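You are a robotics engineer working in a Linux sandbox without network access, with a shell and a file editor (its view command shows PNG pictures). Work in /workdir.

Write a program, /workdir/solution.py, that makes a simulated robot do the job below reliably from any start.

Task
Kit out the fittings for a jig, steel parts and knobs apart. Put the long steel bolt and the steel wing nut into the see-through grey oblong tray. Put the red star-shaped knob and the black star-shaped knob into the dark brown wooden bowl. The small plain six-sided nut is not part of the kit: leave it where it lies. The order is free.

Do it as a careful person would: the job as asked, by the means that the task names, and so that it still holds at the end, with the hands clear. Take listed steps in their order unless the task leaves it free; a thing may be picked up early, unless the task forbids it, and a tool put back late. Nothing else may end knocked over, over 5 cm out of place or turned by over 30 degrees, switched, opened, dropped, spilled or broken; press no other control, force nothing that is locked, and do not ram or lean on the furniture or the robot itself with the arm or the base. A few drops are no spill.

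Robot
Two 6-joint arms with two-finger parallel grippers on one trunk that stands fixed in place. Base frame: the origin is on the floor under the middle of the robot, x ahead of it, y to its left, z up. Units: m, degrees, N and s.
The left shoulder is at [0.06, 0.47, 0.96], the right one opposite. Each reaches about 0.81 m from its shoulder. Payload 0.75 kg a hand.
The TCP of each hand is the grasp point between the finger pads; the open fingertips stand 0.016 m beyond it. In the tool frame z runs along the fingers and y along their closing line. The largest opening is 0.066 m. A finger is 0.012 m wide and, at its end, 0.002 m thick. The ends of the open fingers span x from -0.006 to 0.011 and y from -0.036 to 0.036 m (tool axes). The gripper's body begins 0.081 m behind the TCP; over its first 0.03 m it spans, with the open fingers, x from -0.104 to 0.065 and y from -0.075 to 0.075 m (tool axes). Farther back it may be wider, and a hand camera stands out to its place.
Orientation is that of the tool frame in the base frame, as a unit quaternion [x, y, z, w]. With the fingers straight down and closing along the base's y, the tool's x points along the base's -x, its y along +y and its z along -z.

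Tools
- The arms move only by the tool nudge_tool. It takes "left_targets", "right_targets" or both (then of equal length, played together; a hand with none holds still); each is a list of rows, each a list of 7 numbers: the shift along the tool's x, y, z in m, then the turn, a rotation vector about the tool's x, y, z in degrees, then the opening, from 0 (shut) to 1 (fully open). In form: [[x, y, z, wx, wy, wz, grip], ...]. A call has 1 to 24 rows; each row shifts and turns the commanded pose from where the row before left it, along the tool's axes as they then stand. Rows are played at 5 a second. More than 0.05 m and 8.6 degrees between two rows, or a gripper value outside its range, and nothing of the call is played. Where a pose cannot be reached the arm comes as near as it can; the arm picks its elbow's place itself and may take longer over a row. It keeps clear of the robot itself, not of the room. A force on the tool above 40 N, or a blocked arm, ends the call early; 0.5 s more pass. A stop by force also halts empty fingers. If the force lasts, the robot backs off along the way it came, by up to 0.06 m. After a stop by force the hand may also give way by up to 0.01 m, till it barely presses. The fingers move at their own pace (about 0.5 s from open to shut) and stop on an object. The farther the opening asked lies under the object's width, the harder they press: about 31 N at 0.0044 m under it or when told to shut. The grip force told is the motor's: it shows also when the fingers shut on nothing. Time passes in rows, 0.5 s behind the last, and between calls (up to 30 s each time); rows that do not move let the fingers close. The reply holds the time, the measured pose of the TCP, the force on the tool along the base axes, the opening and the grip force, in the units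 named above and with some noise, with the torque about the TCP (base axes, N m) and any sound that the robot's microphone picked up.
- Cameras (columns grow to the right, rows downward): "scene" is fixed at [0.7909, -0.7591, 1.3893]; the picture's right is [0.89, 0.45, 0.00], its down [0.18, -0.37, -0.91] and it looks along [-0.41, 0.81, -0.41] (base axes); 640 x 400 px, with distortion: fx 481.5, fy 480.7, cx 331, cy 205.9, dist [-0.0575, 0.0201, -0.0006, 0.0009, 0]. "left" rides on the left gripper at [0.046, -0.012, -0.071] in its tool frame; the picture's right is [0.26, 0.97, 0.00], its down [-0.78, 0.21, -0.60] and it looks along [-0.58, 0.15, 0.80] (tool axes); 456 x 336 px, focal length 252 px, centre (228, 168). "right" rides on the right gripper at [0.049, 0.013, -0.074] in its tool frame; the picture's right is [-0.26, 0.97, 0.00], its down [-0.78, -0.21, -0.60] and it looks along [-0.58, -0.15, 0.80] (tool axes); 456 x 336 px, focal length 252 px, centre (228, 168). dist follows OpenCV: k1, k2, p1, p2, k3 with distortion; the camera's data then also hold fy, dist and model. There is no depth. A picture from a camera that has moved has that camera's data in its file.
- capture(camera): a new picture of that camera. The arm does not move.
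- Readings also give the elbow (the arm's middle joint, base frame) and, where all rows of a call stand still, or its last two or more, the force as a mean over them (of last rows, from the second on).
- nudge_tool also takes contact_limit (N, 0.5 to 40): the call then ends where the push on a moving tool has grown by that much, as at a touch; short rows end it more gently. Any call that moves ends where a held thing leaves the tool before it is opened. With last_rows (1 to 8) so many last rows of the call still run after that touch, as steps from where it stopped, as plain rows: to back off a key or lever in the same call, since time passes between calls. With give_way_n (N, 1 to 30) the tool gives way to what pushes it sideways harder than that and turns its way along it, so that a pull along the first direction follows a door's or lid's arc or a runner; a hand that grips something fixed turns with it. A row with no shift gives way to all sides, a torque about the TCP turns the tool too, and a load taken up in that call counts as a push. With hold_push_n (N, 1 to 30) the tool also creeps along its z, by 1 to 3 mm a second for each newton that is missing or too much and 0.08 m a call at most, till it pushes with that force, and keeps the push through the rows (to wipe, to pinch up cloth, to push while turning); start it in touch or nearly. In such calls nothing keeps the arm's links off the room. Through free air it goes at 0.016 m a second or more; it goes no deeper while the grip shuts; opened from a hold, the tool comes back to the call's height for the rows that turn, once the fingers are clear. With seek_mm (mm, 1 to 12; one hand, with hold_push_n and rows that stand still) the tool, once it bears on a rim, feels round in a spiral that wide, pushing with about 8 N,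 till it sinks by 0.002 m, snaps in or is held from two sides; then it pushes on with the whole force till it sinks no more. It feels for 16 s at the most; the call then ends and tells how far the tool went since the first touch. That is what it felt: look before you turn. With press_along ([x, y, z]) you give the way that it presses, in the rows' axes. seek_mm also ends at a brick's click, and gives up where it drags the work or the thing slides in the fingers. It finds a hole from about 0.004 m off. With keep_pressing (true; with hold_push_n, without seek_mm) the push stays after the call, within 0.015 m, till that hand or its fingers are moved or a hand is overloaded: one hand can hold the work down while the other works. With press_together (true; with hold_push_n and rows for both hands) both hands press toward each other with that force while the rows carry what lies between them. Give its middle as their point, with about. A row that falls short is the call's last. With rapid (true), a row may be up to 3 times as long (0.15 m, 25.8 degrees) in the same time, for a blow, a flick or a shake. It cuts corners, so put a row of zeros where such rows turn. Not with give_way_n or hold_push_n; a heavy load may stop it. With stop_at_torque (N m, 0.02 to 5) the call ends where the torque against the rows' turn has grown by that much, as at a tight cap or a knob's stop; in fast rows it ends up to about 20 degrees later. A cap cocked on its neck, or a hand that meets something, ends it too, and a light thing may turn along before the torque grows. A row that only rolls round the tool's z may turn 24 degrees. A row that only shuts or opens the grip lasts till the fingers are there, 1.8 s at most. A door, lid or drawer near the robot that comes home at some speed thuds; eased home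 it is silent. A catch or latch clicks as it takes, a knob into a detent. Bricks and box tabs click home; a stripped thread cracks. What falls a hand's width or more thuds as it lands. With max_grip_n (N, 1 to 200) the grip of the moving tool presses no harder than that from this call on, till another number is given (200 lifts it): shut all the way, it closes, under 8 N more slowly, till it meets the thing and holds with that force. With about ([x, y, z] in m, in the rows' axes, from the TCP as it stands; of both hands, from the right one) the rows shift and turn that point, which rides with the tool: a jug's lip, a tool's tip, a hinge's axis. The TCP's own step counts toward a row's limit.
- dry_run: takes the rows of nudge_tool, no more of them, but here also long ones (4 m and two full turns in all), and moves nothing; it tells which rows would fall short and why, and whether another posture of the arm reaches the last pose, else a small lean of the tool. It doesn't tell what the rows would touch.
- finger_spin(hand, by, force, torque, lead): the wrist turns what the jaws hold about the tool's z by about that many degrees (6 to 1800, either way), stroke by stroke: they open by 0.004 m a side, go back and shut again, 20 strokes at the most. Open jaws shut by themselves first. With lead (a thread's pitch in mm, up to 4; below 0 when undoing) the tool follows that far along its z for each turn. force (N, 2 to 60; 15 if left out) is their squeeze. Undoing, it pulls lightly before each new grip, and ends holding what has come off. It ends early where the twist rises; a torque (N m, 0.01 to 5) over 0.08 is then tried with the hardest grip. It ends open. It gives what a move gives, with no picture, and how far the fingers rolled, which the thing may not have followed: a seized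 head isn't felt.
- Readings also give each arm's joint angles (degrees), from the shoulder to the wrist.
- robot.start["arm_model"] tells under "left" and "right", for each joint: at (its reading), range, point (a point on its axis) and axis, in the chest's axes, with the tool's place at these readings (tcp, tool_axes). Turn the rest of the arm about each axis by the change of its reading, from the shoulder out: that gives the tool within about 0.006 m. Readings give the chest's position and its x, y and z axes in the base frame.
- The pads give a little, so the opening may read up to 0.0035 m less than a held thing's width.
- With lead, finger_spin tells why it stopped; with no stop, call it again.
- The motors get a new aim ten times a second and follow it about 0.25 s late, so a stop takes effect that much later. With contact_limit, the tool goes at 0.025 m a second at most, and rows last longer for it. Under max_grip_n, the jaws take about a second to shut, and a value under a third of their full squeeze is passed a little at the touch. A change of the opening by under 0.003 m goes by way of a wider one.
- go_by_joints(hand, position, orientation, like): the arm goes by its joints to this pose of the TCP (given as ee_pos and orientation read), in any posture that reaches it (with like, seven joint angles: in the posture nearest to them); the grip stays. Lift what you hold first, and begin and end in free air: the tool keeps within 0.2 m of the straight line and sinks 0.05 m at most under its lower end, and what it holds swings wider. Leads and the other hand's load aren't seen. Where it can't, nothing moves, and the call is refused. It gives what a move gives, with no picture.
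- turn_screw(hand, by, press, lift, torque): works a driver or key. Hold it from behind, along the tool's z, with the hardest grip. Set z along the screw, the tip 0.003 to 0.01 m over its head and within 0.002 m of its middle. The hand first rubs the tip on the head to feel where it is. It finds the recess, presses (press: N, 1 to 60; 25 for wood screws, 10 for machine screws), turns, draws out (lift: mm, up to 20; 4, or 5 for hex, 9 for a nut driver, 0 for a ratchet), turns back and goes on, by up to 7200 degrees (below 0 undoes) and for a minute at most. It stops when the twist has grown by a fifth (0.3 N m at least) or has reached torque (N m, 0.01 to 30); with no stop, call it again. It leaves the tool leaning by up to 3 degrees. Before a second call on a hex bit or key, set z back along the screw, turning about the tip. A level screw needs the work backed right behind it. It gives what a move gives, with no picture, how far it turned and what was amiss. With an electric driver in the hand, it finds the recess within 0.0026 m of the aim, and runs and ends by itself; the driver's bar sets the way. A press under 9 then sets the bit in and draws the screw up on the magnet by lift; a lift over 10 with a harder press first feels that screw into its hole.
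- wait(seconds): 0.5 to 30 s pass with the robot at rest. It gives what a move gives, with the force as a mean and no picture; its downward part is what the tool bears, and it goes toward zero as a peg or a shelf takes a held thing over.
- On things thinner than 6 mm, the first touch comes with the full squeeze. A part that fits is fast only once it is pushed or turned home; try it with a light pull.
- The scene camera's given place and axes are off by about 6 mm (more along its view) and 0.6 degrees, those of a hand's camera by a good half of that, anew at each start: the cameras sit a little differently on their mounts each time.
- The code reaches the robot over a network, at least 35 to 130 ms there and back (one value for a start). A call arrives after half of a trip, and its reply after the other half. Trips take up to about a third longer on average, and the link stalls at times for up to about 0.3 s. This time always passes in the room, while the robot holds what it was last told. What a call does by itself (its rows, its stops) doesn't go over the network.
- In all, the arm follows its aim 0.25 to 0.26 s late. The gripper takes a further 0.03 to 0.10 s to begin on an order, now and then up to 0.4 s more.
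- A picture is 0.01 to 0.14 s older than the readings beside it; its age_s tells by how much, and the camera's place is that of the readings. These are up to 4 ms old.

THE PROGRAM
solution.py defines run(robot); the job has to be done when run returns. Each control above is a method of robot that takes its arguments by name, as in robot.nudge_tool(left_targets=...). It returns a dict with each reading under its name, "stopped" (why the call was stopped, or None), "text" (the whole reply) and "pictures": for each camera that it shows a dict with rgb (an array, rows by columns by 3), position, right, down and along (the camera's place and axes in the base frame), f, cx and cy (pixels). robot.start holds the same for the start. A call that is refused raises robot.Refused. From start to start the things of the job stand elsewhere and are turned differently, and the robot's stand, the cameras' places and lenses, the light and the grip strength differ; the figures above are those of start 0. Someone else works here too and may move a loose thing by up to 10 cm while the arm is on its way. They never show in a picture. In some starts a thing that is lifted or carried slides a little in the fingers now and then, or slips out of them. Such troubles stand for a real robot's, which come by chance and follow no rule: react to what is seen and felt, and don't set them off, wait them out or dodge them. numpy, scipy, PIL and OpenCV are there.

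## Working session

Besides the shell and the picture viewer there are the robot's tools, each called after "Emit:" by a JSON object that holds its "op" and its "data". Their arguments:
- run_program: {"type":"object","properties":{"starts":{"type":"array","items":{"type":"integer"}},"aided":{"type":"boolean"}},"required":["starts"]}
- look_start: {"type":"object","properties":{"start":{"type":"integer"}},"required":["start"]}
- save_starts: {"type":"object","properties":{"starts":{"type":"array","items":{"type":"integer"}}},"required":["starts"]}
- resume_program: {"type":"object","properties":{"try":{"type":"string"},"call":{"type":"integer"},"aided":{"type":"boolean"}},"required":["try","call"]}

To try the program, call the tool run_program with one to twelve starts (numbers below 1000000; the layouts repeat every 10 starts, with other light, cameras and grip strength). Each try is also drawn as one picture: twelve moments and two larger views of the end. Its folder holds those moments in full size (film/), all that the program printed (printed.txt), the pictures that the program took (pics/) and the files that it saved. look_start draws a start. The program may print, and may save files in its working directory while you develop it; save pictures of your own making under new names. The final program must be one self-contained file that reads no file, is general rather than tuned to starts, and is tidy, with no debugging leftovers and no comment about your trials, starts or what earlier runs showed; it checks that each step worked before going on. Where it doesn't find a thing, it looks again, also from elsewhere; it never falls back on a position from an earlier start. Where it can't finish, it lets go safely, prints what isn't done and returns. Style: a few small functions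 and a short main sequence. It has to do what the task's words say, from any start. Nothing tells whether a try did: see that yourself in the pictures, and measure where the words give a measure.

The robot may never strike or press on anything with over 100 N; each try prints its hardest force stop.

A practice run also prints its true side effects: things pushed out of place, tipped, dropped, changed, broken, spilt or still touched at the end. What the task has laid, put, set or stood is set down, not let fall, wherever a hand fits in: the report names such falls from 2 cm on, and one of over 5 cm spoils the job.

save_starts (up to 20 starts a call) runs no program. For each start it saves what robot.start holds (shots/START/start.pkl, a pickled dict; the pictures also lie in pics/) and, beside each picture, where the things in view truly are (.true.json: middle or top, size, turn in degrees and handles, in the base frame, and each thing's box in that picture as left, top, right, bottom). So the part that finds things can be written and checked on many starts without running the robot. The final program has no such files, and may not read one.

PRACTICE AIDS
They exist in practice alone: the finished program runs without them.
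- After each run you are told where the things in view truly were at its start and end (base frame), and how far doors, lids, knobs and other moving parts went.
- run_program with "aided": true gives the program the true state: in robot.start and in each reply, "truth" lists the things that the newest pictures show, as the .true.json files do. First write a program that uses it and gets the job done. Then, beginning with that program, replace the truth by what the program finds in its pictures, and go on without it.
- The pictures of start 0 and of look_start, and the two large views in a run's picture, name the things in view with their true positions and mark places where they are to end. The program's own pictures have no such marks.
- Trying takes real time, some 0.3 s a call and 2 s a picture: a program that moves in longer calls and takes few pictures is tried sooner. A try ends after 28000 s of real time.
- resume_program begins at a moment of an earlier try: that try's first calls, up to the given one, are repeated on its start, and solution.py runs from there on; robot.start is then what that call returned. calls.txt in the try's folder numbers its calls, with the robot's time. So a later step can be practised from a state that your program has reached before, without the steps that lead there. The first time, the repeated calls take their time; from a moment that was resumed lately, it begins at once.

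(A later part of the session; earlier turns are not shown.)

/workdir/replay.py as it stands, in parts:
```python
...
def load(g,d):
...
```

```bash
cd /workdir; cat src/b_calib.py; cat src/c_see.py
```

```text
# ---------------------------------------------------------------- calibration

TEXEL = 0.0015
BENCH_GRID = np.stack(np.meshgrid(np.arange(0.24, 1.0, TEXEL), np.arange(-0.62, 0.62, TEXEL), [BENCH],
                                  indexing="ij"), -1)[:, :, 0].astype(np.float32)
DITHER = np.random.default_rng(0).normal(0, 0.001, BENCH_GRID.shape[:2]).astype(np.float32)


def find_tips(views):
    """Pixels of the open fingertips' corners: the fingers are what stays dark in every picture."""
    brightest = np.max([view.rgb.mean(2) for view in views], 0).astype(np.float32)
    tips = []
    for corner, inward in zip(views[0].project(moved(views[0].tool, TIP_CORNERS)), (1, -1)):
        window = cv2.resize(cv2.getRectSubPix(brightest, (60, 60), tuple(corner)), None, fx=4, fy=4)
        rows, columns = np.nonzero(window < np.percentile(window, [3, 70]).mean())
        tip = np.argmax(inward * columns - rows)
        tips.append(corner + (np.array([columns[tip], rows[tip]]) + 0.5) / 4 - 30)
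    return np.array(tips)


def flatten(view):
    """Keep with the view the bench's specks and scratches as they would look from straight above."""
    light, warmth, _ = view.tones()
    plain = (view.on_bench & (abs(warmth) < 0.13) & (abs(light) < 0.5)).astype(np.uint8)
    plain = cv2.erode(cv2.morphologyEx(plain, cv2.MORPH_CLOSE, disc(1)), disc(3))
    pixels = view.project(BENCH_GRID).astype(np.float32)
    distance = np.linalg.norm(BENCH_GRID - view.camera[:3, 3], axis=-1)
    seen = cv2.remap(plain, pixels, None, cv2.INTER_NEAREST).astype(np.float32)
    seen *= distance < min(0.55, 3 * (view.camera[2, 3] - BENCH))
    flat = cv2.remap(light, pixels, None, cv2.INTER_LINEAR) * seen
    fine, coarse = (cv2.GaussianBlur(flat, (0, 0), s) / (cv2.GaussianBlur(seen, (0, 0), s) + 1e-6) for s in (0.8, 4))
    view.grain = np.where(seen > 0, np.clip(fine - coarse, -0.03, 0.03), DITHER)
    view.usable, view.flattened_as = cv2.blur(seen, (33, 33)) > 0.85, copy.copy(view)


def match(one, other, search, half=16):
    """The same spots of the bench in two views, as pixels of each."""
    wide, pairs = half + search, []
    middles = np.argwhere((one.usable & other.usable)[wide:-wide:12, wide:-wide:12]) * 12 + wide
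    for i, j in middles[::len(middles) // 40 + 1]:
        fit = cv2.matchTemplate(other.grain[i - wide:i + wide + 1, j - wide:j + wide + 1],
                                one.grain[i - half:i + half + 1, j - half:j + half + 1], cv2.TM_CCOEFF_NORMED)
        _, best, _, (x, y) = cv2.minMaxLoc(fit)
        if best < 0.45 or min(x, y) == 0 or max(x, y) == 2 * search:
            continue
        before, after = fit[[y - 1, y], [x, x - 1]], fit[[y + 1, y], [x, x + 1]]
        shift = np.array([y, x]) - search + (after - before) / (4 * best - 2 * (before + after) + 1e-9)
        if cv2.circle(fit, (x, y), 5, 0, -1).max() < 0.8 * best:
            pairs.append([BENCH_GRID[i, j], BENCH_GRID[i, j] + np.r_[shift * TEXEL, 0]])
    if len(pairs) < 4:
        return []
    pairs = np.array(pairs)
    return [(one, other, one.flattened_as.project(pairs[:, 0]), other.flattened_as.project(pairs[:, 1]))]


def fit_errors(arms, views, matches, scale):
    """Set the arms' errors so that matched spots coincide and the fingertips are where they are seen."""
    views = [view for view in views if view.arm in arms]
    matches = [m for m in matches if m[0].arm in arms or m[1].arm in arms]

    def misfit(values):
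        for arm, part in zip(arms, values.reshape(len(arms), -1)):
            arm.errors = part * Arm.SPREAD
        for view in views:
            view.update()
        spots = np.concatenate([[[0, 0]]] + [np.vstack([other.project(one.ground(here)) - there,
                                                        one.project(other.ground(there)) - here])
                                             for one, other, here, there in matches]).ravel()
        softened = np.sign(spots) * scale * np.sqrt(np.log1p((spots / scale) ** 2))
        firsts = [next(view for view in views if view.arm is arm) for arm in arms]
        tips = [view.project(moved(view.tool, TIP_CORNERS)) - view.arm.tips for view in firsts]
        return np.r_[softened, 3 * np.ravel(tips), values]

    start = np.concatenate([arm.errors / Arm.SPREAD for arm in arms])
    misfit(least_squares(misfit, start, max_nfev=10, ftol=1e-4).x)


def calibrate(arms, views):
    """Measure the arms' errors from overlapping views, coarsely and then finely; returns the matches."""
    for arm in arms:
        own = [view for view in views if view.arm is arm]
        arm.tips = find_tips(own)
        arm.bench_colour = np.median(np.vstack([view.log[view.on_bench] for view in own]), 0)
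    for search, scales in ((40, (10, 2)), (10, (0.7,))):
        for view in views:
            flatten(view)
        matches = [m for k, one in enumerate(views) for other in views[:k] for m in match(one, other, search)]
        for scale in scales:
            fit_errors(arms, views, matches, scale)
    return matches


def refine(view, views, matches):
    """Add a new view to the calibration, which keeps it true in the posture at hand."""
    flatten(view)
    nearest = sorted(views, key=lambda other: -np.count_nonzero(view.usable & other.usable))[:4]
    found = [m for other in nearest for m in match(view, other, 8)]
    if found:
        views.append(view)
        matches += found
        fit_errors([view.arm], views, matches, 0.7)

# ---------------------------------------------------------------- shapes

def rings(*levels):
    """A body of revolution from (radius, height) pairs, in mm."""
    points = []
    for radius, height in levels:
        angles = np.linspace(0, 2 * np.pi, max(12, int(radius * 0.8)), endpoint=False)
        points.append(np.c_[radius * np.cos(angles), radius * np.sin(angles), np.full_like(angles, height)])
    return np.vstack(points) / 1000


class Shape:
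    """A thing in one way of lying, as convex parts. It is gripped at `grip`, closing along its y."""

    def __init__(self, parts, grip=(0, 0, 0), width=0, period=360, unseen=(), tipped=(0, 0, 0)):
        pose = frame(rotvec=np.radians(tipped))
        pose[2, 3] = -moved(pose, np.vstack([*parts, *unseen]))[:, 2].min()
        pose[:2, 3] = -moved(pose, np.array(grip) / 1000)[:2]
        self.parts = [moved(pose, part) for part in parts]
        self.points = moved(pose, np.vstack([*parts, *unseen]))
        self.grip, self.width, self.period = moved(pose, np.array(grip) / 1000), width / 1000, period
        self.middle = np.vstack(self.parts).mean(0)
        self.radius = np.linalg.norm(self.points[:, :2], axis=1).max()


BOLT = [rings((9.2, -23), (9.2, -15.5)), rings(*[(5, z) for z in np.linspace(-15.5, 35, 7)])]
WING = np.array([[x, y, z] for x, z in [(4, 2), (4, 10), (13, 18), (17, 19), (19, 15), (14, 7)]
                 for y in (-1.2, 1.2)]) / 1000
WING_NUT = [rings((7.5, 0), (6, 10)), WING, WING * [-1, 1, 1]]
STAR, STUD = [rings((19, 0), (20, 4), (20, 10), (18, 14), (10, 14))], [rings((4, 20), (4, 30), (4, 40)), rings((23, 2), (23, 12))]
KNOB = [Shape(STAR, (0, 0, 27), 8, period=0, unseen=STUD),
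        Shape(STAR, (0, 0, 7), 43, unseen=STUD, tipped=(0, 120, 0))]
TRAY = np.array([[*point, z] for point in grid((-0.09, 0.09), (-0.05, 0.05), step=0.007)
                 for z in ([0, 0.002] if abs(point[0]) < 0.089 and abs(point[1]) < 0.049 else [0, 0.035])])
BOWL = rings((33, 0), (50, 12), (63, 28), (70, 42), (73, 55), (68, 55), (63, 40), (56, 28), (48, 20), (40, 14),
             (32, 11), (24, 9), (16, 8), (8, 8), (1, 8))

# For each thing: what it looks like, and its ways of lying.
KINDS = {
    "tray": ("grey", [Shape([TRAY], period=180)]),
    "bowl": ("brown", [Shape([BOWL], period=0)]),
    "red knob": ("red", KNOB),
    "black knob": ("black", KNOB),
    "bolt": ("steel", [Shape(BOLT, width=10, tipped=(0, 93, 0))]),
    "wing nut": ("steel", [Shape(WING_NUT, (0, 0, 6), 13, period=180),
                           Shape(WING_NUT, (0, 0, 6), 13, tipped=(105, 0, 0))]),
    "nut": ("steel", [Shape([rings((9, 0), (9, 8))], period=0)]),
}


class Thing:
    """A thing at a place (x, y and turn), with how well the views bear that out."""

    def __init__(self, name, shape, place):
        self.name, self.shape, self.place = name, shape, np.array(place, float)
        self.pose = frame((*self.place[:2], BENCH), (0, 0, self.place[2]))
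        self.gain = self.score = 0.0


# ---------------------------------------------------------------- recognition

def ramp(value, low, high):
    return np.clip((value - low) / (high - low), 0, 1)


def local_median(image, scale, size):
    coded = np.clip(128 + image * scale, 0, 255).astype(np.uint8)
    return (cv2.medianBlur(coded, int(np.clip(size, 15, 121)) | 1) - 127.5) / scale


def evidence(view, look):
    """For each pixel, how much it has this look (0 to 1), and whether it can tell."""
    if look not in view.evidence:
        light, warmth, redness = view.tones()
        brown = ramp(warmth, 0.08, 0.2) * ramp(redness, 0.6, 0.4) * ramp(light, -0.1, -0.3)
        telling = view.on_bench.copy()
        if look == "brown":
            amount = brown
        elif look == "red":
            amount = ramp(redness, 0.3, 0.6)
        elif look == "black":
            amount = ramp(light, -0.5, -0.85) * ramp(warmth, 0.05, -0.05)
        elif look == "grey":
            amount = ramp(warmth, -0.07, -0.18) * ramp(light, -0.9, -0.6)
            telling &= cv2.dilate(brown, disc(2)) < 0.5
        else:
            size = view.focal * 0.035 / (view.camera[2, 3] - BENCH + 0.03)
            ground_light, ground_warmth = local_median(light, 100, size), local_median(warmth, 250, size)
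            amount = ramp(np.hypot((light - ground_light) / 0.5, np.minimum(warmth - ground_warmth, 0) / 0.14), 0, 1)
            telling &= (ground_light > -0.85) & (ground_warmth < 0.16)
        view.evidence[look] = (amount * telling).astype(np.float32), telling.astype(np.float32)
    return view.evidence[look]


def gain(thing, views):
    """The area of the thing's outline that has its look, less the area that has not."""
    total = 0.0
    for view in views:
        amount, telling = evidence(view, KINDS[thing.name][0])
        outlines = [cv2.convexHull((view.project(moved(thing.pose, part)) * 8).astype(np.int32))
                    for part in thing.shape.parts]
        corners = np.vstack(outlines)[:, 0] // 8
        (left, top), (right, bottom) = np.maximum(corners.min(0), 0), np.maximum(corners.max(0) + 2, 0)
        votes = 2 * amount[top:bottom, left:right] - telling[top:bottom, left:right]
        if votes.size:
            mask = np.zeros(votes.shape, np.uint8)
            for outline in outlines:
                cv2.fillConvexPoly(mask, outline - np.int32([left * 8, top * 8]), 1, shift=3)
            total += votes[mask > 0].sum() * view.pixel_size(thing.pose[:3, 3]) ** 2
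    return total


def contrast(thing, view):
    """How far the thing's outline stands out from its surround, and the share of it that is in view."""
    amount, telling = evidence(view, KINDS[thing.name][0])
    parts, pixel = [moved(thing.pose, part) for part in thing.shape.parts], view.pixel_size(thing.pose[:3, 3])
    inside = view.silhouette(parts)
    away = cv2.distanceTransform(1 - inside, cv2.DIST_L2, 3) * pixel
    inside, around = inside * telling, ((away > 0.003 + pixel) & (away < 0.010 + pixel)) * telling
    whole = cv2.contourArea(cv2.convexHull(view.project(np.vstack(parts)).astype(np.float32)))
    share = cv2.fillConvexPoly(np.zeros_like(telling), cv2.convexHull(view.project(np.vstack(parts)).astype(np.int32)), 1)
    return ((amount * inside).sum() / (inside.sum() + 1) - (amount * around).sum() / (around.sum() + 1),
            min(1.0, (share * telling).sum() / (whole + 1)))


def settle(thing, views, reach):
    """Shift and turn the thing, by steps from `reach` down, to where it fits the views best."""
    thing = Thing(thing.name, thing.shape, thing.place)
    thing.gain = gain(thing, views)
    ways = np.diag([1, 1, 1 / thing.shape.radius])[:3 if thing.shape.period else 2]
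    for _ in range(60):
        before = thing
        for way in np.vstack([ways, -ways]):
            trial = Thing(thing.name, thing.shape, thing.place + way * reach)
            trial.gain = gain(trial, views)
            thing = trial if trial.gain > thing.gain else thing
        reach /= 2 if thing is before else 1
        if reach < 0.0004:
            break
    contrasts, shares = np.array([contrast(thing, view) for view in views]).T
    thing.score, thing.seen = contrasts @ shares / (shares.sum() + 1e-6), shares.sum()
    return thing


def blobs(look, views, shape):
    """Places on the bench where something has this look, the largest first, each with its views."""
    found = []
    for view in views:
        amount, _ = evidence(view, look)
        solid = cv2.morphologyEx((amount > 0.5).astype(np.uint8), cv2.MORPH_CLOSE, disc(1))
        _, _, stats, middles = cv2.connectedComponentsWithStats(solid)
        for area, spot in zip(stats[1:, 4], view.ground(middles[1:], shape.middle[2])):
            area = area * view.pixel_size(spot) ** 2
            if area > 0.5 * shape.radius ** 2 and np.linalg.norm(spot - view.camera[:3, 3]) < 0.5:
                found.append((area, spot))
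    spots = []
    for _, spot in sorted(found, key=lambda blob: -blob[0]):
        if all(np.linalg.norm(spot - other) > max(0.02, 0.5 * shape.radius) for other in spots):
            spots.append(spot)
    return spots[:12]


def identify(names, spot, views):
    """Which of the named things, lying how, explains best what the nearest views show at the spot."""
    views = sorted((view for view in views if view.shows(spot)), key=lambda view: view.pixel_size(spot))[:3]
    fits = []
    for name in names:
        for rank, shape in enumerate(KINDS[name][1] if views else []):
            trials = [Thing(name, shape, (*(spot - moved(frame(rotvec=(0, 0, turn)), shape.middle))[:2], turn))
                      for turn in np.radians(np.arange(0, shape.period or 1, 20))]
            for trial in sorted(trials, key=lambda trial: -gain(trial, views))[:3]:
                fit = settle(trial, views, shape.radius / 5)
                fits.append((fit.gain - (0.1 * abs(fit.gain) if rank else 0), fit))
    return max(fits, key=lambda fit: fit[0])[1] if fits else None


def recognise(look, views):
    """All things of this look that the views show clearly."""
    names = [name for name in KINDS if KINDS[name][0] == look]
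    smallest = min((KINDS[name][1][0] for name in names), key=lambda shape: shape.radius)
    found = [identify(names, spot, views) for spot in blobs(look, views, smallest)]
    return [thing for thing in found if thing]
```

```bash
cd /workdir; cat dev_log.py; cat t_collect.py; cat replay.py; cat q8.py; cat kin.py
```

```text
# ---- development harness
import pickle as _pickle
class _Rec:
    def __init__(s, robot): s.r = robot; s.start = robot.start; s.Refused = robot.Refused; s.log = [('start', {}, robot.start)]
    def __getattr__(s, n):
        def f(**k):
            o = getattr(s.r, n)(**k); s.log.append((n, k, o)); return o
        return f
_run = run
def run(robot):
    rec = _Rec(robot)
    try: _run(rec)
    finally: _pickle.dump(rec.log, open('log.pkl', 'wb'))

def reach(arm,P):
    W=P[:3,3]-0.2*P[:3,2]-arm.shoulder; D=np.linalg.norm(W); r=np.hypot(*W[:2])
    if D>0.597: return False
    el=np.arctan2(W[2],r)-np.arccos((D*D+0.3**2-0.3058**2)/(2*D*0.3))
    return np.degrees(np.arccos(np.r_[np.cos(el)*W[:2]/r,np.sin(el)]@P[:3,2]))<120
def run(robot):
    arms=[Arm(robot,'right'),Arm(robot,'left')]; T={}
    for arm,s in zip(arms,(1,-1)):
        for x,y,z,hd,t,ro in SURVEY:
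            arm.step(hand_pose((x,s*y,z),s*hd,t,s*ro)); View(arm)
            for t in robot.log[-1][2]['truth']:
                if 'size' in t: T[t['name']+str(t['centre'][0]>0.0 and round(t['centre'][0],2))]=t
        for t in T.values():
            c=np.array(t['centre'])
            if t['name'] in (('bolt','wing nut','nut','clear parts tray') if s>0 else ('star knob','turned walnut bowl')):
                az=np.degrees(np.arctan2(*(c-arm.shoulder)[[1,0]]))
                if np.hypot(*(c-arm.shoulder)[:2])>0.78: continue
                big=t['size'][0]>0.08
                for roll,dist,g in (((0,0.16,1),(0,0.11,.15)) if big else ((40,0.13,1),(-30,0.10,1),(0,0.06,1))):
                    for tilt in range(0,75,5):
                        P=hand_pose(c+[0,0,dist],az,tilt,roll); P[:2,3]-=P[:2,2]*min(dist*1.3,.12)+P[:2,0]*(.0 if not big else .02)
                        if reach(arm,P):
                            arm.grip=g; arm.step(P); arm.step(P); View(arm); break
                arm.grip=1.0
                P=arm.pose(); P[:3,3]+=np.array([0,0,.05])-.04*P[:3,2]; arm.step(P)
        arm.step(hand_pose((.3,-s*.42,1.15),0,0))
import pickle,sys,time,glob
import numpy as np
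np.set_printoptions(suppress=True,precision=2,linewidth=170)
def source(*files):
    g={}; exec(compile('\n'.join(open('src/'+f).read() for f in files),'src','exec'),g); return g
class Fake:
    def __init__(s,start): s.start=start
    def capture(s,camera): return s.next
def load(g,d):
    L=pickle.load(open(d+'/log.pkl','rb')); rb=Fake(L[0][2])
    arms={h:g['Arm'](rb,h) for h in('right','left')}; V=[]; T={}
    for i,(n,k,o) in enumerate(L[1:]):
        if 'left_ee_pos' in o:
            for a in arms.values(): a.reply=o
        if n=='capture' and k['camera']!='scene':
            rb.next=o; v=g['View'](arms[k['camera']]); v.truth=[t for t in o.get('truth',[]) if 'size' in t]; v.call=i+1; V.append(v)
    return arms,V
RUNS=[f'runs/005_start{s}' for s in (0,1,2,3,5,6,7,8,9,14)]
def loadcal(g,d):
    arms,V=load(g,d)
    for h,(e,t,b) in pickle.load(open(d+'/cal.pkl','rb')).items(): arms[h].errors,arms[h].tips,arms[h].bench_colour=e,t,b
    return load2(g,d,arms)
def load2(g,d,arms):
    L=pickle.load(open(d+'/log.pkl','rb')); rb=arms['left'].robot; V=[]
    for i,(n,k,o) in enumerate(L[1:]):
        if 'left_ee_pos' in o:
            for a in arms.values(): a.reply=o
        if n=='capture' and k['camera']!='scene':
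            rb.next=o; v=g['View'](arms[k['camera']]); v.truth=[t for t in o.get('truth',[]) if 'size' in t]; v.call=i+1; V.append(v)
    return arms,V
from replay import *
g=source('a_core.py','b_calib.py','c_see.py')
for d in RUNS[int(sys.argv[1])::2]:
    arms,V=loadcal(g,d); T={}
    S=[v for h in arms for v in [w for w in V if w.arm.side==h][:7]]
    for v in S[::-1]:
        for t in v.truth: T[t['name']+str(round(t['centre'][0],1) if 'knob' in t['name'] else '')]=t
    print(d)
    for look in ('brown','grey','red','black','steel'):
        t0=time.time(); F=g['recognise'](look,S); out=[]
        for f in sorted(F,key=lambda f:-f.score):
            c=g['moved'](f.pose,(f.shape.points.min(0)+f.shape.points.max(0))/2)
            t=min(T.values(),key=lambda t:np.linalg.norm(c[:2]-t['centre'][:2])); e=(c[:2]-t['centre'][:2])*1000
            w='%s%d %.2f/%.1f'%(f.name[:4],g['KINDS'][f.name][1].index(f.shape),f.score,f.seen)
            if f.score>.3 or np.linalg.norm(e)<20: out.append(w+(' =%s %d,%d,%d'%(t['name'].split()[-1 if look!='steel' else 0],*e,(np.degrees(f.place[2])-t['yaw']+90)%180-90) if np.linalg.norm(e)<20 else ' @%.2f,%.2f'%tuple(c[:2])))
        print('  ',look,len(F),'%.1fs'%(time.time()-t0),' | '.join(out))
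import numpy as np, pickle, time, os
from scipy.spatial.transform import Rotation as Rot
def pose(r,h): return np.array(r[h+'_ee_pos']), Rot.from_quat(r[h+'_orientation']).as_matrix()
def orient(az,tilt,roll=0):
    return (Rot.from_euler('z',az,degrees=True)*Rot.from_euler('y',180-tilt,degrees=True)*Rot.from_euler('z',roll,degrees=True)).as_matrix()
def rows(p0,R0,p1,R1,g,step=0.04,ang=7):
    rv=Rot.from_matrix(R0.T@R1).as_rotvec()
    n=int(max(1,np.ceil(np.linalg.norm(p1-p0)/step),np.ceil(np.degrees(np.linalg.norm(rv))/ang)))
    out=[];R=R0
    for i in range(n):
        out.append([*(R.T@(p1-p0)/n),*np.degrees(rv/n),g]); R=R@Rot.from_rotvec(rv/n).as_matrix()
    return [[float(x) for x in r] for r in out]
def wristinfo(h,p,R):
    S=np.array([0.06,0.47 if h=='left' else -0.47,0.96])
    W=p-0.2*R[:,2]-S; D=np.linalg.norm(W); r=np.hypot(*W[:2])
    if D>0.6058: return D,None
    el=np.arctan2(W[2],r)-np.arccos((D*D+0.3**2-0.3058**2)/(2*D*0.3))
    f=np.r_[np.cos(el)*W[:2]/r,np.sin(el)]
    return D,np.degrees(np.arccos(f@R[:,2]))
def fk(model,q):
    R=np.eye(3);t=np.zeros(3)
    for a,p,at,v in zip(model['axis'],model['point'],model['at'],q):
        a=np.array(a)
        if not a.any(): continue
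        Q=Rot.from_rotvec(a/np.linalg.norm(a)*np.radians(v-at)).as_matrix(); p=np.array(p)
        t=t+R@(p-Q@p); R=R@Q
    return R@np.array(model['tcp'])+t+[0,0,0.96], R@np.array(model['tool_axes']).T
```

View /workdir/start0/pics/000_scene.png

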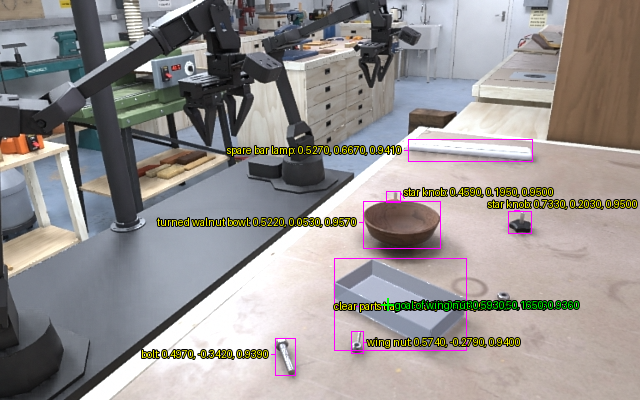

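```bash
cd /workdir; cat o0.txt o1.txt; cat mont.py; ls runs/005_start2 runs/005_start2/pics | head -60; cat runs/005_start2/printed.txt | head
```

```text
runs/005_start0
   brown 1 0.2s bowl0 0.94/2.7 =bowl -3,6,-12
   grey 6 3.0s tray0 0.97/1.8 =tray 0,3,-89 | tray0 0.96/1.6 =tray -1,5,-87 | tray0 0.74/0.2 @0.28,-0.01 | tray0 0.73/0.5 @0.28,-0.05 | tray0 0.67/0.4 @0.28,-0.05 | tray0 0.60/0.4 @0.27,-0.14
   red 1 0.3s red 0 0.81/2.8 =knob -3,8,-63
   black 1 0.3s blac0 0.74/2.7 =knob 0,4,67
   steel 12 10.1s nut0 0.77/3.0 =nut -1,7,0 | bolt0 0.69/3.0 =bolt 0,3,0 | wing0 0.65/2.0 =wing 1,5,2 | bolt0 0.52/2.9 =star 7,2,22 | wing1 0.50/0.3 =star 3,6,-40 | nut0 0.42/3.0 @0.50,-0.18 | wing0 0.38/3.0 @0.66,-0.23 | wing0 0.38/3.0 @0.52,-0.09 | wing0 0.37/3.0 @0.52,-0.09 | bolt0 0.36/1.0 @0.69,-0.13
runs/005_start2
   brown 3 0.4s bowl0 0.97/2.2 =bowl 6,-14,14 | bowl0 0.90/2.2 =bowl 6,-16,14 | bowl0 0.90/2.5 =bowl 7,-15,14
   grey 8 3.6s tray0 0.97/1.9 =tray 2,-11,89 | tray0 0.96/2.8 =tray 3,-11,89 | tray0 0.70/0.7 @0.29,0.10 | tray0 0.66/0.6 @0.28,-0.04 | tray0 0.63/0.4 @0.30,0.50 | tray0 0.63/0.6 @0.28,-0.04 | tray0 0.60/0.5 @0.28,-0.23 | tray0 0.47/0.7 @0.29,0.33
   red 1 0.3s red 0 0.82/1.8 =knob 10,-11,26
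   black 2 0.4s blac0 0.64/3.0 @0.80,0.24
   steel 12 8.6s bolt0 0.78/3.0 =bolt -2,-15,-2 | wing0 0.78/3.0 =wing 1,-17,3 | wing1 0.59/0.7 @0.56,0.22 | bolt0 0.59/0.6 @0.30,0.12 | bolt0 0.52/3.0 @0.81,0.23 | nut0 0.35/3.0 @0.42,-0.17 | nut0 0.31/3.0 @0.33,-0.01
runs/005_start5
   brown 1 0.1s bowl0 0.87/3.0 =bowl 4,-2,-81
   grey 12 6.4s tray0 0.79/2.0 =tray 1,-2,89 | tray0 0.78/2.3 =tray 1,-2,-89 | tray0 0.77/2.3 =tray 0,-4,89 | tray0 0.77/2.3 =tray 1,-3,89 | tray0 0.77/3.0 =tray 0,-2,89 | tray0 0.76/2.0 =tray 0,-2,89 | tray0 0.74/2.7 =tray 0,-2,89 | tray0 0.33/1.6 @0.41,0.09
   red 1 0.3s red 0 0.78/2.9 @0.56,0.29
   black 12 2.7s blac0 0.79/3.0 =knob 6,-4,64 | blac1 0.60/0.1 @0.29,0.13 | blac1 0.51/0.2 @0.30,0.30
   steel 12 10.0s wing1 0.65/1.7 @0.65,0.29 | bolt0 0.60/2.7 =bolt 3,-4,0 | wing0 0.48/1.1 @0.36,-0.10 | wing0 0.47/1.2 @0.36,-0.10 | wing0 0.30/2.0 @0.37,0.20
runs/005_start7
   brown 7 0.6s bowl0 0.96/2.5 =bowl -3,0,86 | bowl0 0.96/1.6 =bowl -3,0,86 | bowl0 0.32/0.7 @0.68,-0.50
   grey 5 2.1s tray0 0.96/2.1 =tray -3,0,-90 | tray0 0.69/0.6 @0.27,0.10 | tray0 0.68/0.4 @0.27,0.37 | tray0 0.49/0.4 @0.27,-0.30
   red 1 0.3s red 0 0.75/3.0 =knob -4,0,39
   black 1 0.3s blac0 0.72/3.0 =knob -3,0,25
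   steel 12 11.3s wing0 0.77/3.0 =wing -4,-1,1 | nut0 0.76/2.9 =nut -3,-1,0 | bolt0 0.69/3.0 =bolt -4,-2,2 | bolt0 0.64/1.2 @0.76,-0.41 | wing0 0.63/2.9 =star -11,1,-74 | bolt0 0.36/1.6 @0.64,-0.42 | bolt0 0.34/0.5 @0.52,-0.47 | bolt0 0.34/0.9 @0.72,-0.42 | bolt0 0.32/1.8 @0.75,-0.41
runs/005_start9
   brown 2 0.2s bowl0 0.92/1.8 =bowl 1,0,68 | bowl0 0.88/2.6 =bowl 2,0,68
   grey 9 4.1s tray0 0.96/2.3 =tray 4,0,89 | tray0 0.95/1.9 =tray 3,0,88 | tray0 0.95/1.9 =tray 3,0,-89 | tray0 0.74/0.6 @0.28,0.01 | tray0 0.73/0.5 @0.28,-0.02 | tray0 0.73/0.4 @0.28,0.03 | tray0 0.72/0.5 @0.28,-0.07 | tray0 0.72/0.5 @0.28,-0.36 | tray0 0.60/0.5 @0.28,0.36
   red 1 0.3s red 0 0.82/2.7 =knob 3,1,79
   black 1 0.3s blac0 0.81/3.0 =knob 0,1,-12
   steel 12 9.6s nut0 0.77/3.0 =nut 3,0,0 | bolt0 0.70/2.9 =bolt 1,-2,2 | wing0 0.69/3.0 =wing 2,-1,0 | wing1 0.50/1.7 =star 10,2,80 | wing0 0.44/0.3 =star 2,0,-79 | wing0 0.32/0.6 @0.49,0.02
runs/005_start1
   brown 7 0.7s bowl0 0.97/2.0 =bowl -1,0,85 | bowl0 0.89/2.9 =bowl -1,0,85 | bowl0 0.85/2.0 =bowl -1,0,85 | bowl0 0.46/0.5 @0.80,-0.54 | bowl0 0.43/0.6 @0.43,-0.55 | bowl0 0.43/0.6 @0.43,-0.55 | bowl0 0.43/0.6 @0.83,-0.54
   grey 7 3.4s tray0 0.96/2.5 =tray 0,0,89 | tray0 0.96/2.0 =tray 0,-1,89 | tray0 0.67/0.4 @0.28,0.07 | tray0 0.65/0.5 @0.28,0.36 | tray0 0.65/0.4 @0.28,-0.15 | tray0 0.46/1.4 @0.39,0.00 | tray0 0.42/1.8 @0.39,-0.00
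   red 1 0.3s red 0 0.53/2.8 =knob 1,1,86
   black 1 0.3s blac0 0.77/3.0 =knob 1,-4,53
   steel 12 9.7s wing1 0.84/0.1 @0.65,-0.56 | wing0 0.79/3.0 =wing -1,-2,3 | nut0 0.78/3.0 =nut 0,-2,0 | wing1 0.56/2.1 =star 14,-4,-49 | wing0 0.37/3.0 @0.37,-0.03 | bolt0 0.35/2.0 =bolt 0,-8,5 | wing1 0.33/1.5 @0.75,-0.52 | wing0 0.31/2.0 @0.36,-0.03 | bolt0 0.30/0.0 @0.48,0.13
runs/005_start3
   brown 2 0.2s bowl0 0.97/1.8 =bowl 2,3,21 | bowl0 0.96/2.7 =bowl 1,3,21
   grey 8 4.0s tray0 0.96/1.1 =tray 1,2,-89 | tray0 0.95/2.9 =tray 3,2,-89 | tray0 0.70/0.6 @0.28,0.00 | tray0 0.69/0.5 @0.28,0.01 | tray0 0.67/0.4 @0.28,0.03 | tray0 0.66/0.6 @0.28,0.01 | tray0 0.55/0.5 @0.28,0.36 | tray0 0.53/0.5 @0.28,-0.21
   red 1 0.3s red 0 0.51/2.6 =knob 5,4,0
   black 1 0.3s blac0 0.82/2.9 =knob 4,-1,86
   steel 12 10.4s nut0 0.80/3.0 =nut 3,1,0 | bolt0 0.72/3.0 =bolt 2,-2,1 | wing0 0.67/3.0 =wing 3,0,3 | wing0 0.66/2.2 =star -9,3,-18 | wing0 0.48/2.9 @0.48,-0.01 | wing0 0.41/3.0 @0.48,-0.10 | bolt0 0.31/3.0 @0.50,-0.00
runs/005_start6
   brown 1 0.1s bowl0 0.78/2.6 =bowl 0,3,0
   grey 3 1.8s tray0 0.86/2.7 =tray 0,3,-89 | tray0 0.56/2.9 =tray 0,2,-89 | tray0 0.45/0.4 @0.27,0.23
   red 1 0.4s red 0 0.82/2.6 =knob -3,2,40
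   black 1 0.3s blac0 0.76/3.0 =knob -2,2,-14
   steel 12 9.3s nut0 0.74/3.0 =nut 1,4,0 | wing0 0.70/1.9 =wing 1,3,-2 | bolt0 0.63/2.9 =bolt 2,0,2 | wing1 0.58/2.0 =star 1,-5,26 | bolt0 0.51/0.7 @0.43,0.05 | bolt0 0.49/0.7 @0.43,0.01 | bolt0 0.35/0.1 @0.41,0.01 | wing0 0.34/0.5 @0.30,0.06
runs/005_start8
   brown 3 0.4s bowl0 0.92/2.2 =bowl -4,0,-84 | bowl0 0.92/2.2 =bowl -4,0,-84 | bowl0 0.90/1.2 =bowl -4,0,-84
   grey 3 1.6s tray0 0.86/2.7 =tray -7,0,-89 | tray0 0.86/2.9 =tray -7,0,-89 | tray0 0.68/0.6 @0.28,0.14
   red 1 0.3s red 0 0.82/2.7 =knob -2,0,-34
   black 1 0.3s blac0 0.84/3.0 =knob -5,-1,-10
   steel 12 9.6s nut0 0.79/3.0 =nut -3,-1,0 | wing0 0.72/3.0 =wing -6,0,1 | wing0 0.71/1.4 =star -16,4,48 | bolt0 0.71/3.0 =bolt -6,0,0 | wing1 0.64/1.4 =star 7,0,87 | wing0 0.40/0.2 @0.49,0.07
runs/005_start14
   brown 1 0.2s bowl0 0.74/2.5 =bowl -3,-7,16
   grey 7 3.8s tray0 0.96/2.0 =tray -8,-8,89 | tray0 0.93/2.9 =tray -8,-7,89 | tray0 0.76/0.3 @0.27,-0.01 | tray0 0.73/0.4 @0.28,0.44 | tray0 0.71/0.3 @0.27,-0.01 | tray0 0.51/0.5 @0.28,0.36
   red 1 0.7s red 0 0.80/2.9 =knob 0,-5,-49
   black 1 0.3s blac0 0.70/3.0 =knob -3,-9,-10
   steel 12 9.3s nut0 0.81/3.0 =nut -6,-10,0 | wing0 0.75/2.6 =wing -9,-11,0 | bolt0 0.58/2.9 =bolt -10,-7,0 | wing0 0.57/2.3 =star -9,-7,18 | wing1 0.43/0.6 =star 10,-2,65 | wing0 0.42/1.6 @0.47,-0.04
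import pickle,json,cv2,numpy as np
def load(i): return pickle.load(open(f'shots/{i}/start.pkl','rb'))
for g in range(5):
    ims=[load(i)['pictures']['scene']['rgb'] if 'pictures' in load(i) else None for i in range(g*4,g*4+4)]
    m=np.vstack([np.hstack(ims[:2]),np.hstack(ims[2:])])
    cv2.imwrite(f'v/sc{g}.png',m[...,::-1])
for i in range(20):
    s=load(i); p=s['pictures']['scene']
    print(i,p['position'],p['along'],p['f'],s['left_ee_pos'],s['right_ee_pos'],s['chest position'])
    if i<11:
      for t in json.load(open(f'shots/{i}/pics/000_scene.true.json'))['things']: print('    ',t['name'],t['centre'],t['size'],t['yaw'],t['tilt'],t['foot_top_z'])
runs/005_start2:
cal.pkl
calls.txt
film
film.png
log.pkl
pics
printed.txt
solution.py

runs/005_start2/pics:
000_left.json
000_left.png
000_right.json
000_right.png
000_scene.json
000_scene.png
002_right.json
002_right.png
004_right.json
004_right.png
007_right.json
007_right.png
010_right.json
010_right.png
012_right.json
012_right.png
014_right.json
014_right.png
017_right.json
017_right.png
020_right.json
020_right.png
024_right.json
024_right.png
027_right.json
027_right.png
032_right.json
032_right.png
035_right.json
035_right.png
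040_right.json
040_right.png
043_right.json
043_right.png
047_right.json
047_right.png
052_left.json
052_left.png
054_left.json
054_left.png
057_left.json
057_left.png
059_left.json
059_left.png
062_left.json
062_left.png
064_left.json
064_left.png
066_left.json
```

```bash
cd /workdir; cat > r1.py <<'E'
import json,numpy as np,glob
for i in range(10):
    T={}
    for f in glob.glob(f'shots/{i}/pics/*.true.json'):
        j=json.load(open(f))
        for t in j['things']: T[t['name']+str(t.get('centre'))]=t
    print(i)
    for t in T.values():
        if 'centre' not in t: print('   ',t); continue
        c=np.array(t['centre']); s=[c[:2]-[.06,y] for y in(-.47,.47)]
        print('   %-22s'%t['name'],c,t.get('size'),'yaw',t.get('yaw'),'dR %.3f az %d  dL %.3f az %d'%tuple(x for v in s for x in(np.hypot(*v),np.degrees(np.arctan2(v[1],v[0])))))
print({k:v for k,v in j.items() if k!='things'})
E
python3 r1.py; ls runs/005_start2/pics | grep left.png
```

```text
0
   bolt                   [ 0.497 -0.342  0.939] [0.058, 0.02, 0.017] yaw -45.0 dR 0.455 az 16  dL 0.922 az -61
   clear parts tray       [ 0.593 -0.165  0.947] [0.1, 0.18, 0.035] yaw -107.0 dR 0.614 az 29  dL 0.829 az -49
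   wing nut               [ 0.574 -0.279  0.94 ] [0.038, 0.012, 0.019] yaw 99.0 dR 0.548 az 20  dL 0.908 az -55
   star knob              [0.459 0.195 0.95 ] [0.043, 0.045, 0.04] yaw -117.0 dR 0.776 az 59  dL 0.485 az -34
   turned walnut bowl     [0.522 0.053 0.957] [0.15, 0.143, 0.055] yaw -168.0 dR 0.698 az 48  dL 0.622 az -42
   star knob              [0.733 0.203 0.95 ] [0.043, 0.045, 0.04] yaw 113.0 dR 0.952 az 45  dL 0.724 az -21
   spare bar lamp         [0.527 0.667 0.941] [0.36, 0.07, 0.022] yaw -172.0 dR 1.229 az 67  dL 0.507 az 22
1
   bolt                   [ 0.56  -0.307  0.939] [0.058, 0.02, 0.017] yaw 88.0 dR 0.526 az 18  dL 0.924 az -57
   clear parts tray       [ 0.456 -0.003  0.947] [0.1, 0.18, 0.035] yaw -98.0 dR 0.612 az 49  dL 0.617 az -50
   wing nut               [ 0.61  -0.059  0.94 ] [0.038, 0.012, 0.019] yaw 32.0 dR 0.687 az 36  dL 0.763 az -43
   star knob              [0.462 0.32  0.95 ] [0.043, 0.045, 0.04] yaw -86.0 dR 0.886 az 63  dL 0.429 az -20
   turned walnut bowl     [0.448 0.198 0.957] [0.15, 0.143, 0.055] yaw -85.0 dR 0.773 az 59  dL 0.474 az -35
   star knob              [0.633 0.319 0.95 ] [0.043, 0.045, 0.04] yaw 127.0 dR 0.975 az 54  dL 0.593 az -14
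   end chest top drawer   [ 0.514 -0.48   0.785] None yaw None dR 0.454 az -1  dL 1.053 az -64
2
   bolt                   [ 0.69  -0.302  0.939] [0.058, 0.02, 0.017] yaw -125.0 dR 0.652 az 14  dL 0.996 az -50
   clear parts tray       [ 0.507 -0.135  0.947] [0.1, 0.18, 0.035] yaw 134.0 dR 0.559 az 36  dL 0.752 az -53
   wing nut               [ 0.762 -0.178  0.94 ] [0.038, 0.012, 0.019] yaw 154.0 dR 0.760 az 22  dL 0.955 az -42
   star knob              [0.557 0.244 0.95 ] [0.043, 0.045, 0.04] yaw -26.0 dR 0.870 az 55  dL 0.546 az -24
   turned walnut bowl     [0.695 0.103 0.957] [0.15, 0.143, 0.055] yaw -14.0 dR 0.855 az 42  dL 0.733 az -30
   star knob              [0.793 0.255 0.95 ] [0.043, 0.045, 0.04] yaw 40.0 dR 1.031 az 44  dL 0.764 az -16
3
   bolt                   [ 0.528 -0.238  0.939] [0.058, 0.02, 0.017] yaw -156.0 dR 0.522 az 26  dL 0.849 az -56
   clear parts tray       [ 0.556 -0.057  0.947] [0.1, 0.18, 0.035] yaw 89.0 dR 0.645 az 39  dL 0.724 az -46
   wing nut               [ 0.62  -0.184  0.94 ] [0.038, 0.012, 0.019] yaw 125.0 dR 0.629 az 27  dL 0.861 az -49
   star knob              [0.518 0.282 0.95 ] [0.043, 0.045, 0.04] yaw 180.0 dR 0.880 az 58  dL 0.495 az -22
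   turned walnut bowl     [0.509 0.131 0.957] [0.15, 0.143, 0.055] yaw 159.0 dR 0.750 az 53  dL 0.563 az -37
   star knob              [0.683 0.197 0.95 ] [0.043, 0.045, 0.04] yaw 94.0 dR 0.913 az 46  dL 0.680 az -23
4
   bolt                   [ 0.411 -0.401  0.939] [0.058, 0.02, 0.017] yaw -48.0 dR 0.358 az 11  dL 0.939 az -68
   clear parts tray       [ 0.453 -0.252  0.947] [0.1, 0.18, 0.035] yaw -153.0 dR 0.449 az 29  dL 0.822 az -61
   wing nut               [ 0.612 -0.248  0.94 ] [0.038, 0.012, 0.019] yaw 146.0 dR 0.595 az 21  dL 0.906 az -52
   star knob              [0.369 0.186 0.95 ] [0.043, 0.045, 0.04] yaw -131.0 dR 0.725 az 64  dL 0.420 az -42
   turned walnut bowl     [ 0.406 -0.033  0.957] [0.15, 0.143, 0.055] yaw -16.0 dR 0.557 az 51  dL 0.611 az -55
   star knob              [0.504 0.178 0.95 ] [0.043, 0.045, 0.04] yaw 10.0 dR 0.786 az 55  dL 0.531 az -33
   spare bar lamp         [0.527 0.667 0.941] [0.36, 0.07, 0.022] yaw -172.0 dR 1.229 az 67  dL 0.507 az 22
   nut                    [ 0.607 -0.1    0.934] [0.019, 0.016, 0.008] yaw -180.0 dR 0.660 az 34  dL 0.790 az -46
5
   bolt                   [ 0.474 -0.334  0.939] [0.058, 0.02, 0.017] yaw -48.0 dR 0.436 az 18  dL 0.904 az -62
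   clear parts tray       [ 0.519 -0.082  0.948] [0.1, 0.18, 0.035] yaw 93.0 dR 0.601 az 40  dL 0.718 az -50
   wing nut               [ 0.544 -0.295  0.94 ] [0.038, 0.012, 0.019] yaw 58.0 dR 0.515 az 19  dL 0.905 az -57
   star knob              [0.553 0.294 0.95 ] [0.043, 0.045, 0.04] yaw -166.0 dR 0.909 az 57  dL 0.523 az -19
   turned walnut bowl     [0.488 0.073 0.957] [0.15, 0.143, 0.055] yaw -99.0 dR 0.691 az 51  dL 0.584 az -42
   star knob              [0.631 0.296 0.95 ] [0.043, 0.045, 0.04] yaw 116.0 dR 0.955 az 53  dL 0.597 az -16
6
   bolt                   [ 0.369 -0.3    0.939] [0.058, 0.02, 0.017] yaw -121.0 dR 0.353 az 28  dL 0.830 az -68
   clear parts tray       [ 0.404 -0.151  0.948] [0.1, 0.18, 0.035] yaw -58.0 dR 0.469 az 42  dL 0.710 az -61
   wing nut               [ 0.566 -0.245  0.94 ] [0.038, 0.012, 0.019] yaw -49.0 dR 0.554 az 23  dL 0.876 az -54
   star knob              [0.375 0.218 0.95 ] [0.043, 0.045, 0.04] yaw -40.0 dR 0.757 az 65  dL 0.403 az -38
   turned walnut bowl     [0.379 0.03  0.957] [0.15, 0.143, 0.055] yaw -180.0 dR 0.593 az 57  dL 0.543 az -54
   star knob              [0.479 0.15  0.95 ] [0.043, 0.045, 0.04] yaw 14.0 dR 0.748 az 55  dL 0.527 az -37
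   nut                    [ 0.559 -0.05   0.934] [0.019, 0.016, 0.008] yaw -180.0 dR 0.652 az 40  dL 0.721 az -46
   spare bar lamp         [0.527 0.717 0.941] [0.36, 0.07, 0.022] yaw -172.0 dR 1.276 az 68  dL 0.528 az 27
7
   bolt                   [ 0.455 -0.292  0.939] [0.058, 0.02, 0.017] yaw 153.0 dR 0.433 az 24  dL 0.858 az -62
   clear parts tray       [ 0.448 -0.049  0.947] [0.1, 0.18, 0.035] yaw 170.0 dR 0.573 az 47  dL 0.648 az -53
   wing nut               [ 0.6   -0.167  0.94 ] [0.038, 0.012, 0.019] yaw 7.0 dR 0.619 az 29  dL 0.835 az -49
   star knob              [0.512 0.36  0.95 ] [0.043, 0.045, 0.04] yaw -39.0 dR 0.945 az 61  dL 0.465 az -13
   turned walnut bowl     [0.506 0.142 0.957] [0.15, 0.143, 0.055] yaw 94.0 dR 0.757 az 53  dL 0.554 az -36
   star knob              [0.745 0.245 0.95 ] [0.043, 0.045, 0.04] yaw -25.0 dR 0.990 az 46  dL 0.721 az -18
   end chest top drawer   [ 0.514 -0.38   0.785] None yaw None dR 0.463 az 11  dL 0.964 az -61
8
   bolt                   [ 0.485 -0.358  0.939] [0.058, 0.02, 0.017] yaw -124.0 dR 0.440 az 14  dL 0.931 az -62
   clear parts tray       [ 0.403 -0.12   0.948] [0.1, 0.18, 0.035] yaw -120.0 dR 0.490 az 45  dL 0.682 az -59
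   wing nut               [ 0.424 -0.275  0.94 ] [0.038, 0.012, 0.019] yaw -156.0 dR 0.413 az 28  dL 0.829 az -63
   star knob              [0.368 0.223 0.95 ] [0.043, 0.045, 0.04] yaw -146.0 dR 0.758 az 66  dL 0.395 az -38
   turned walnut bowl     [0.533 0.088 0.957] [0.15, 0.143, 0.055] yaw 84.0 dR 0.732 az 49  dL 0.608 az -38
   star knob              [0.622 0.282 0.95 ] [0.043, 0.045, 0.04] yaw 10.0 dR 0.939 az 53  dL 0.593 az -18
   spare bar lamp         [0.527 0.767 0.941] [0.36, 0.07, 0.022] yaw -172.0 dR 1.322 az 69  dL 0.553 az 32
9
   bolt                   [ 0.615 -0.397  0.939] [0.058, 0.02, 0.017] yaw 148.0 dR 0.560 az 7  dL 1.029 az -57
   clear parts tray       [ 0.526 -0.193  0.947] [0.1, 0.18, 0.035] yaw 102.0 dR 0.542 az 30  dL 0.810 az -54
   wing nut               [ 0.523 -0.378  0.94 ] [0.038, 0.012, 0.019] yaw 122.0 dR 0.472 az 11  dL 0.966 az -61
   star knob              [0.457 0.187 0.95 ] [0.043, 0.045, 0.04] yaw -79.0 dR 0.768 az 58  dL 0.488 az -35
   turned walnut bowl     [ 0.44  -0.01   0.957] [0.15, 0.143, 0.055] yaw 112.0 dR 0.597 az 50  dL 0.612 az -51
   star knob              [0.624 0.203 0.95 ] [0.043, 0.045, 0.04] yaw 12.0 dR 0.878 az 50  dL 0.624 az -25
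   spare bar lamp         [0.527 0.767 0.941] [0.36, 0.07, 0.022] yaw -172.0 dR 1.322 az 69  dL 0.553 az 32
{'time_s': 0.0}
000_left.png
052_left.png
054_left.png
057_left.png
059_left.png
062_left.png
064_left.png
066_left.png
070_left.png
073_left.png
077_left.png
081_left.png
085_left.png
089_left.png
093_left.png
096_left.png
```

```bash
cd /workdir; cat > r2.py <<'E'
import sys,glob,cv2,numpy as np
d,pat,out=sys.argv[1:4]; a,b=map(int,sys.argv[4:6]); cols=int(sys.argv[6]) if len(sys.argv)>6 else 4
fs=sorted(glob.glob(f'{d}/pics/*{pat}.png'))[a:b]
ims=[cv2.putText(cv2.resize(cv2.imread(f),(456,336)),f.split('/')[-1][:-4],(5,18),0,.6,(0,0,255),2) for f in fs]
while len(ims)%cols: ims.append(ims[0]*0)
cv2.imwrite(f'v/{out}.png',np.vstack([np.hstack(ims[i:i+cols]) for i in range(0,len(ims),cols)]))
E
python3 r2.py runs/005_start7 right a 1 9; python3 r2.py runs/005_start2 left b 8 16
```

```text
(no output)
```

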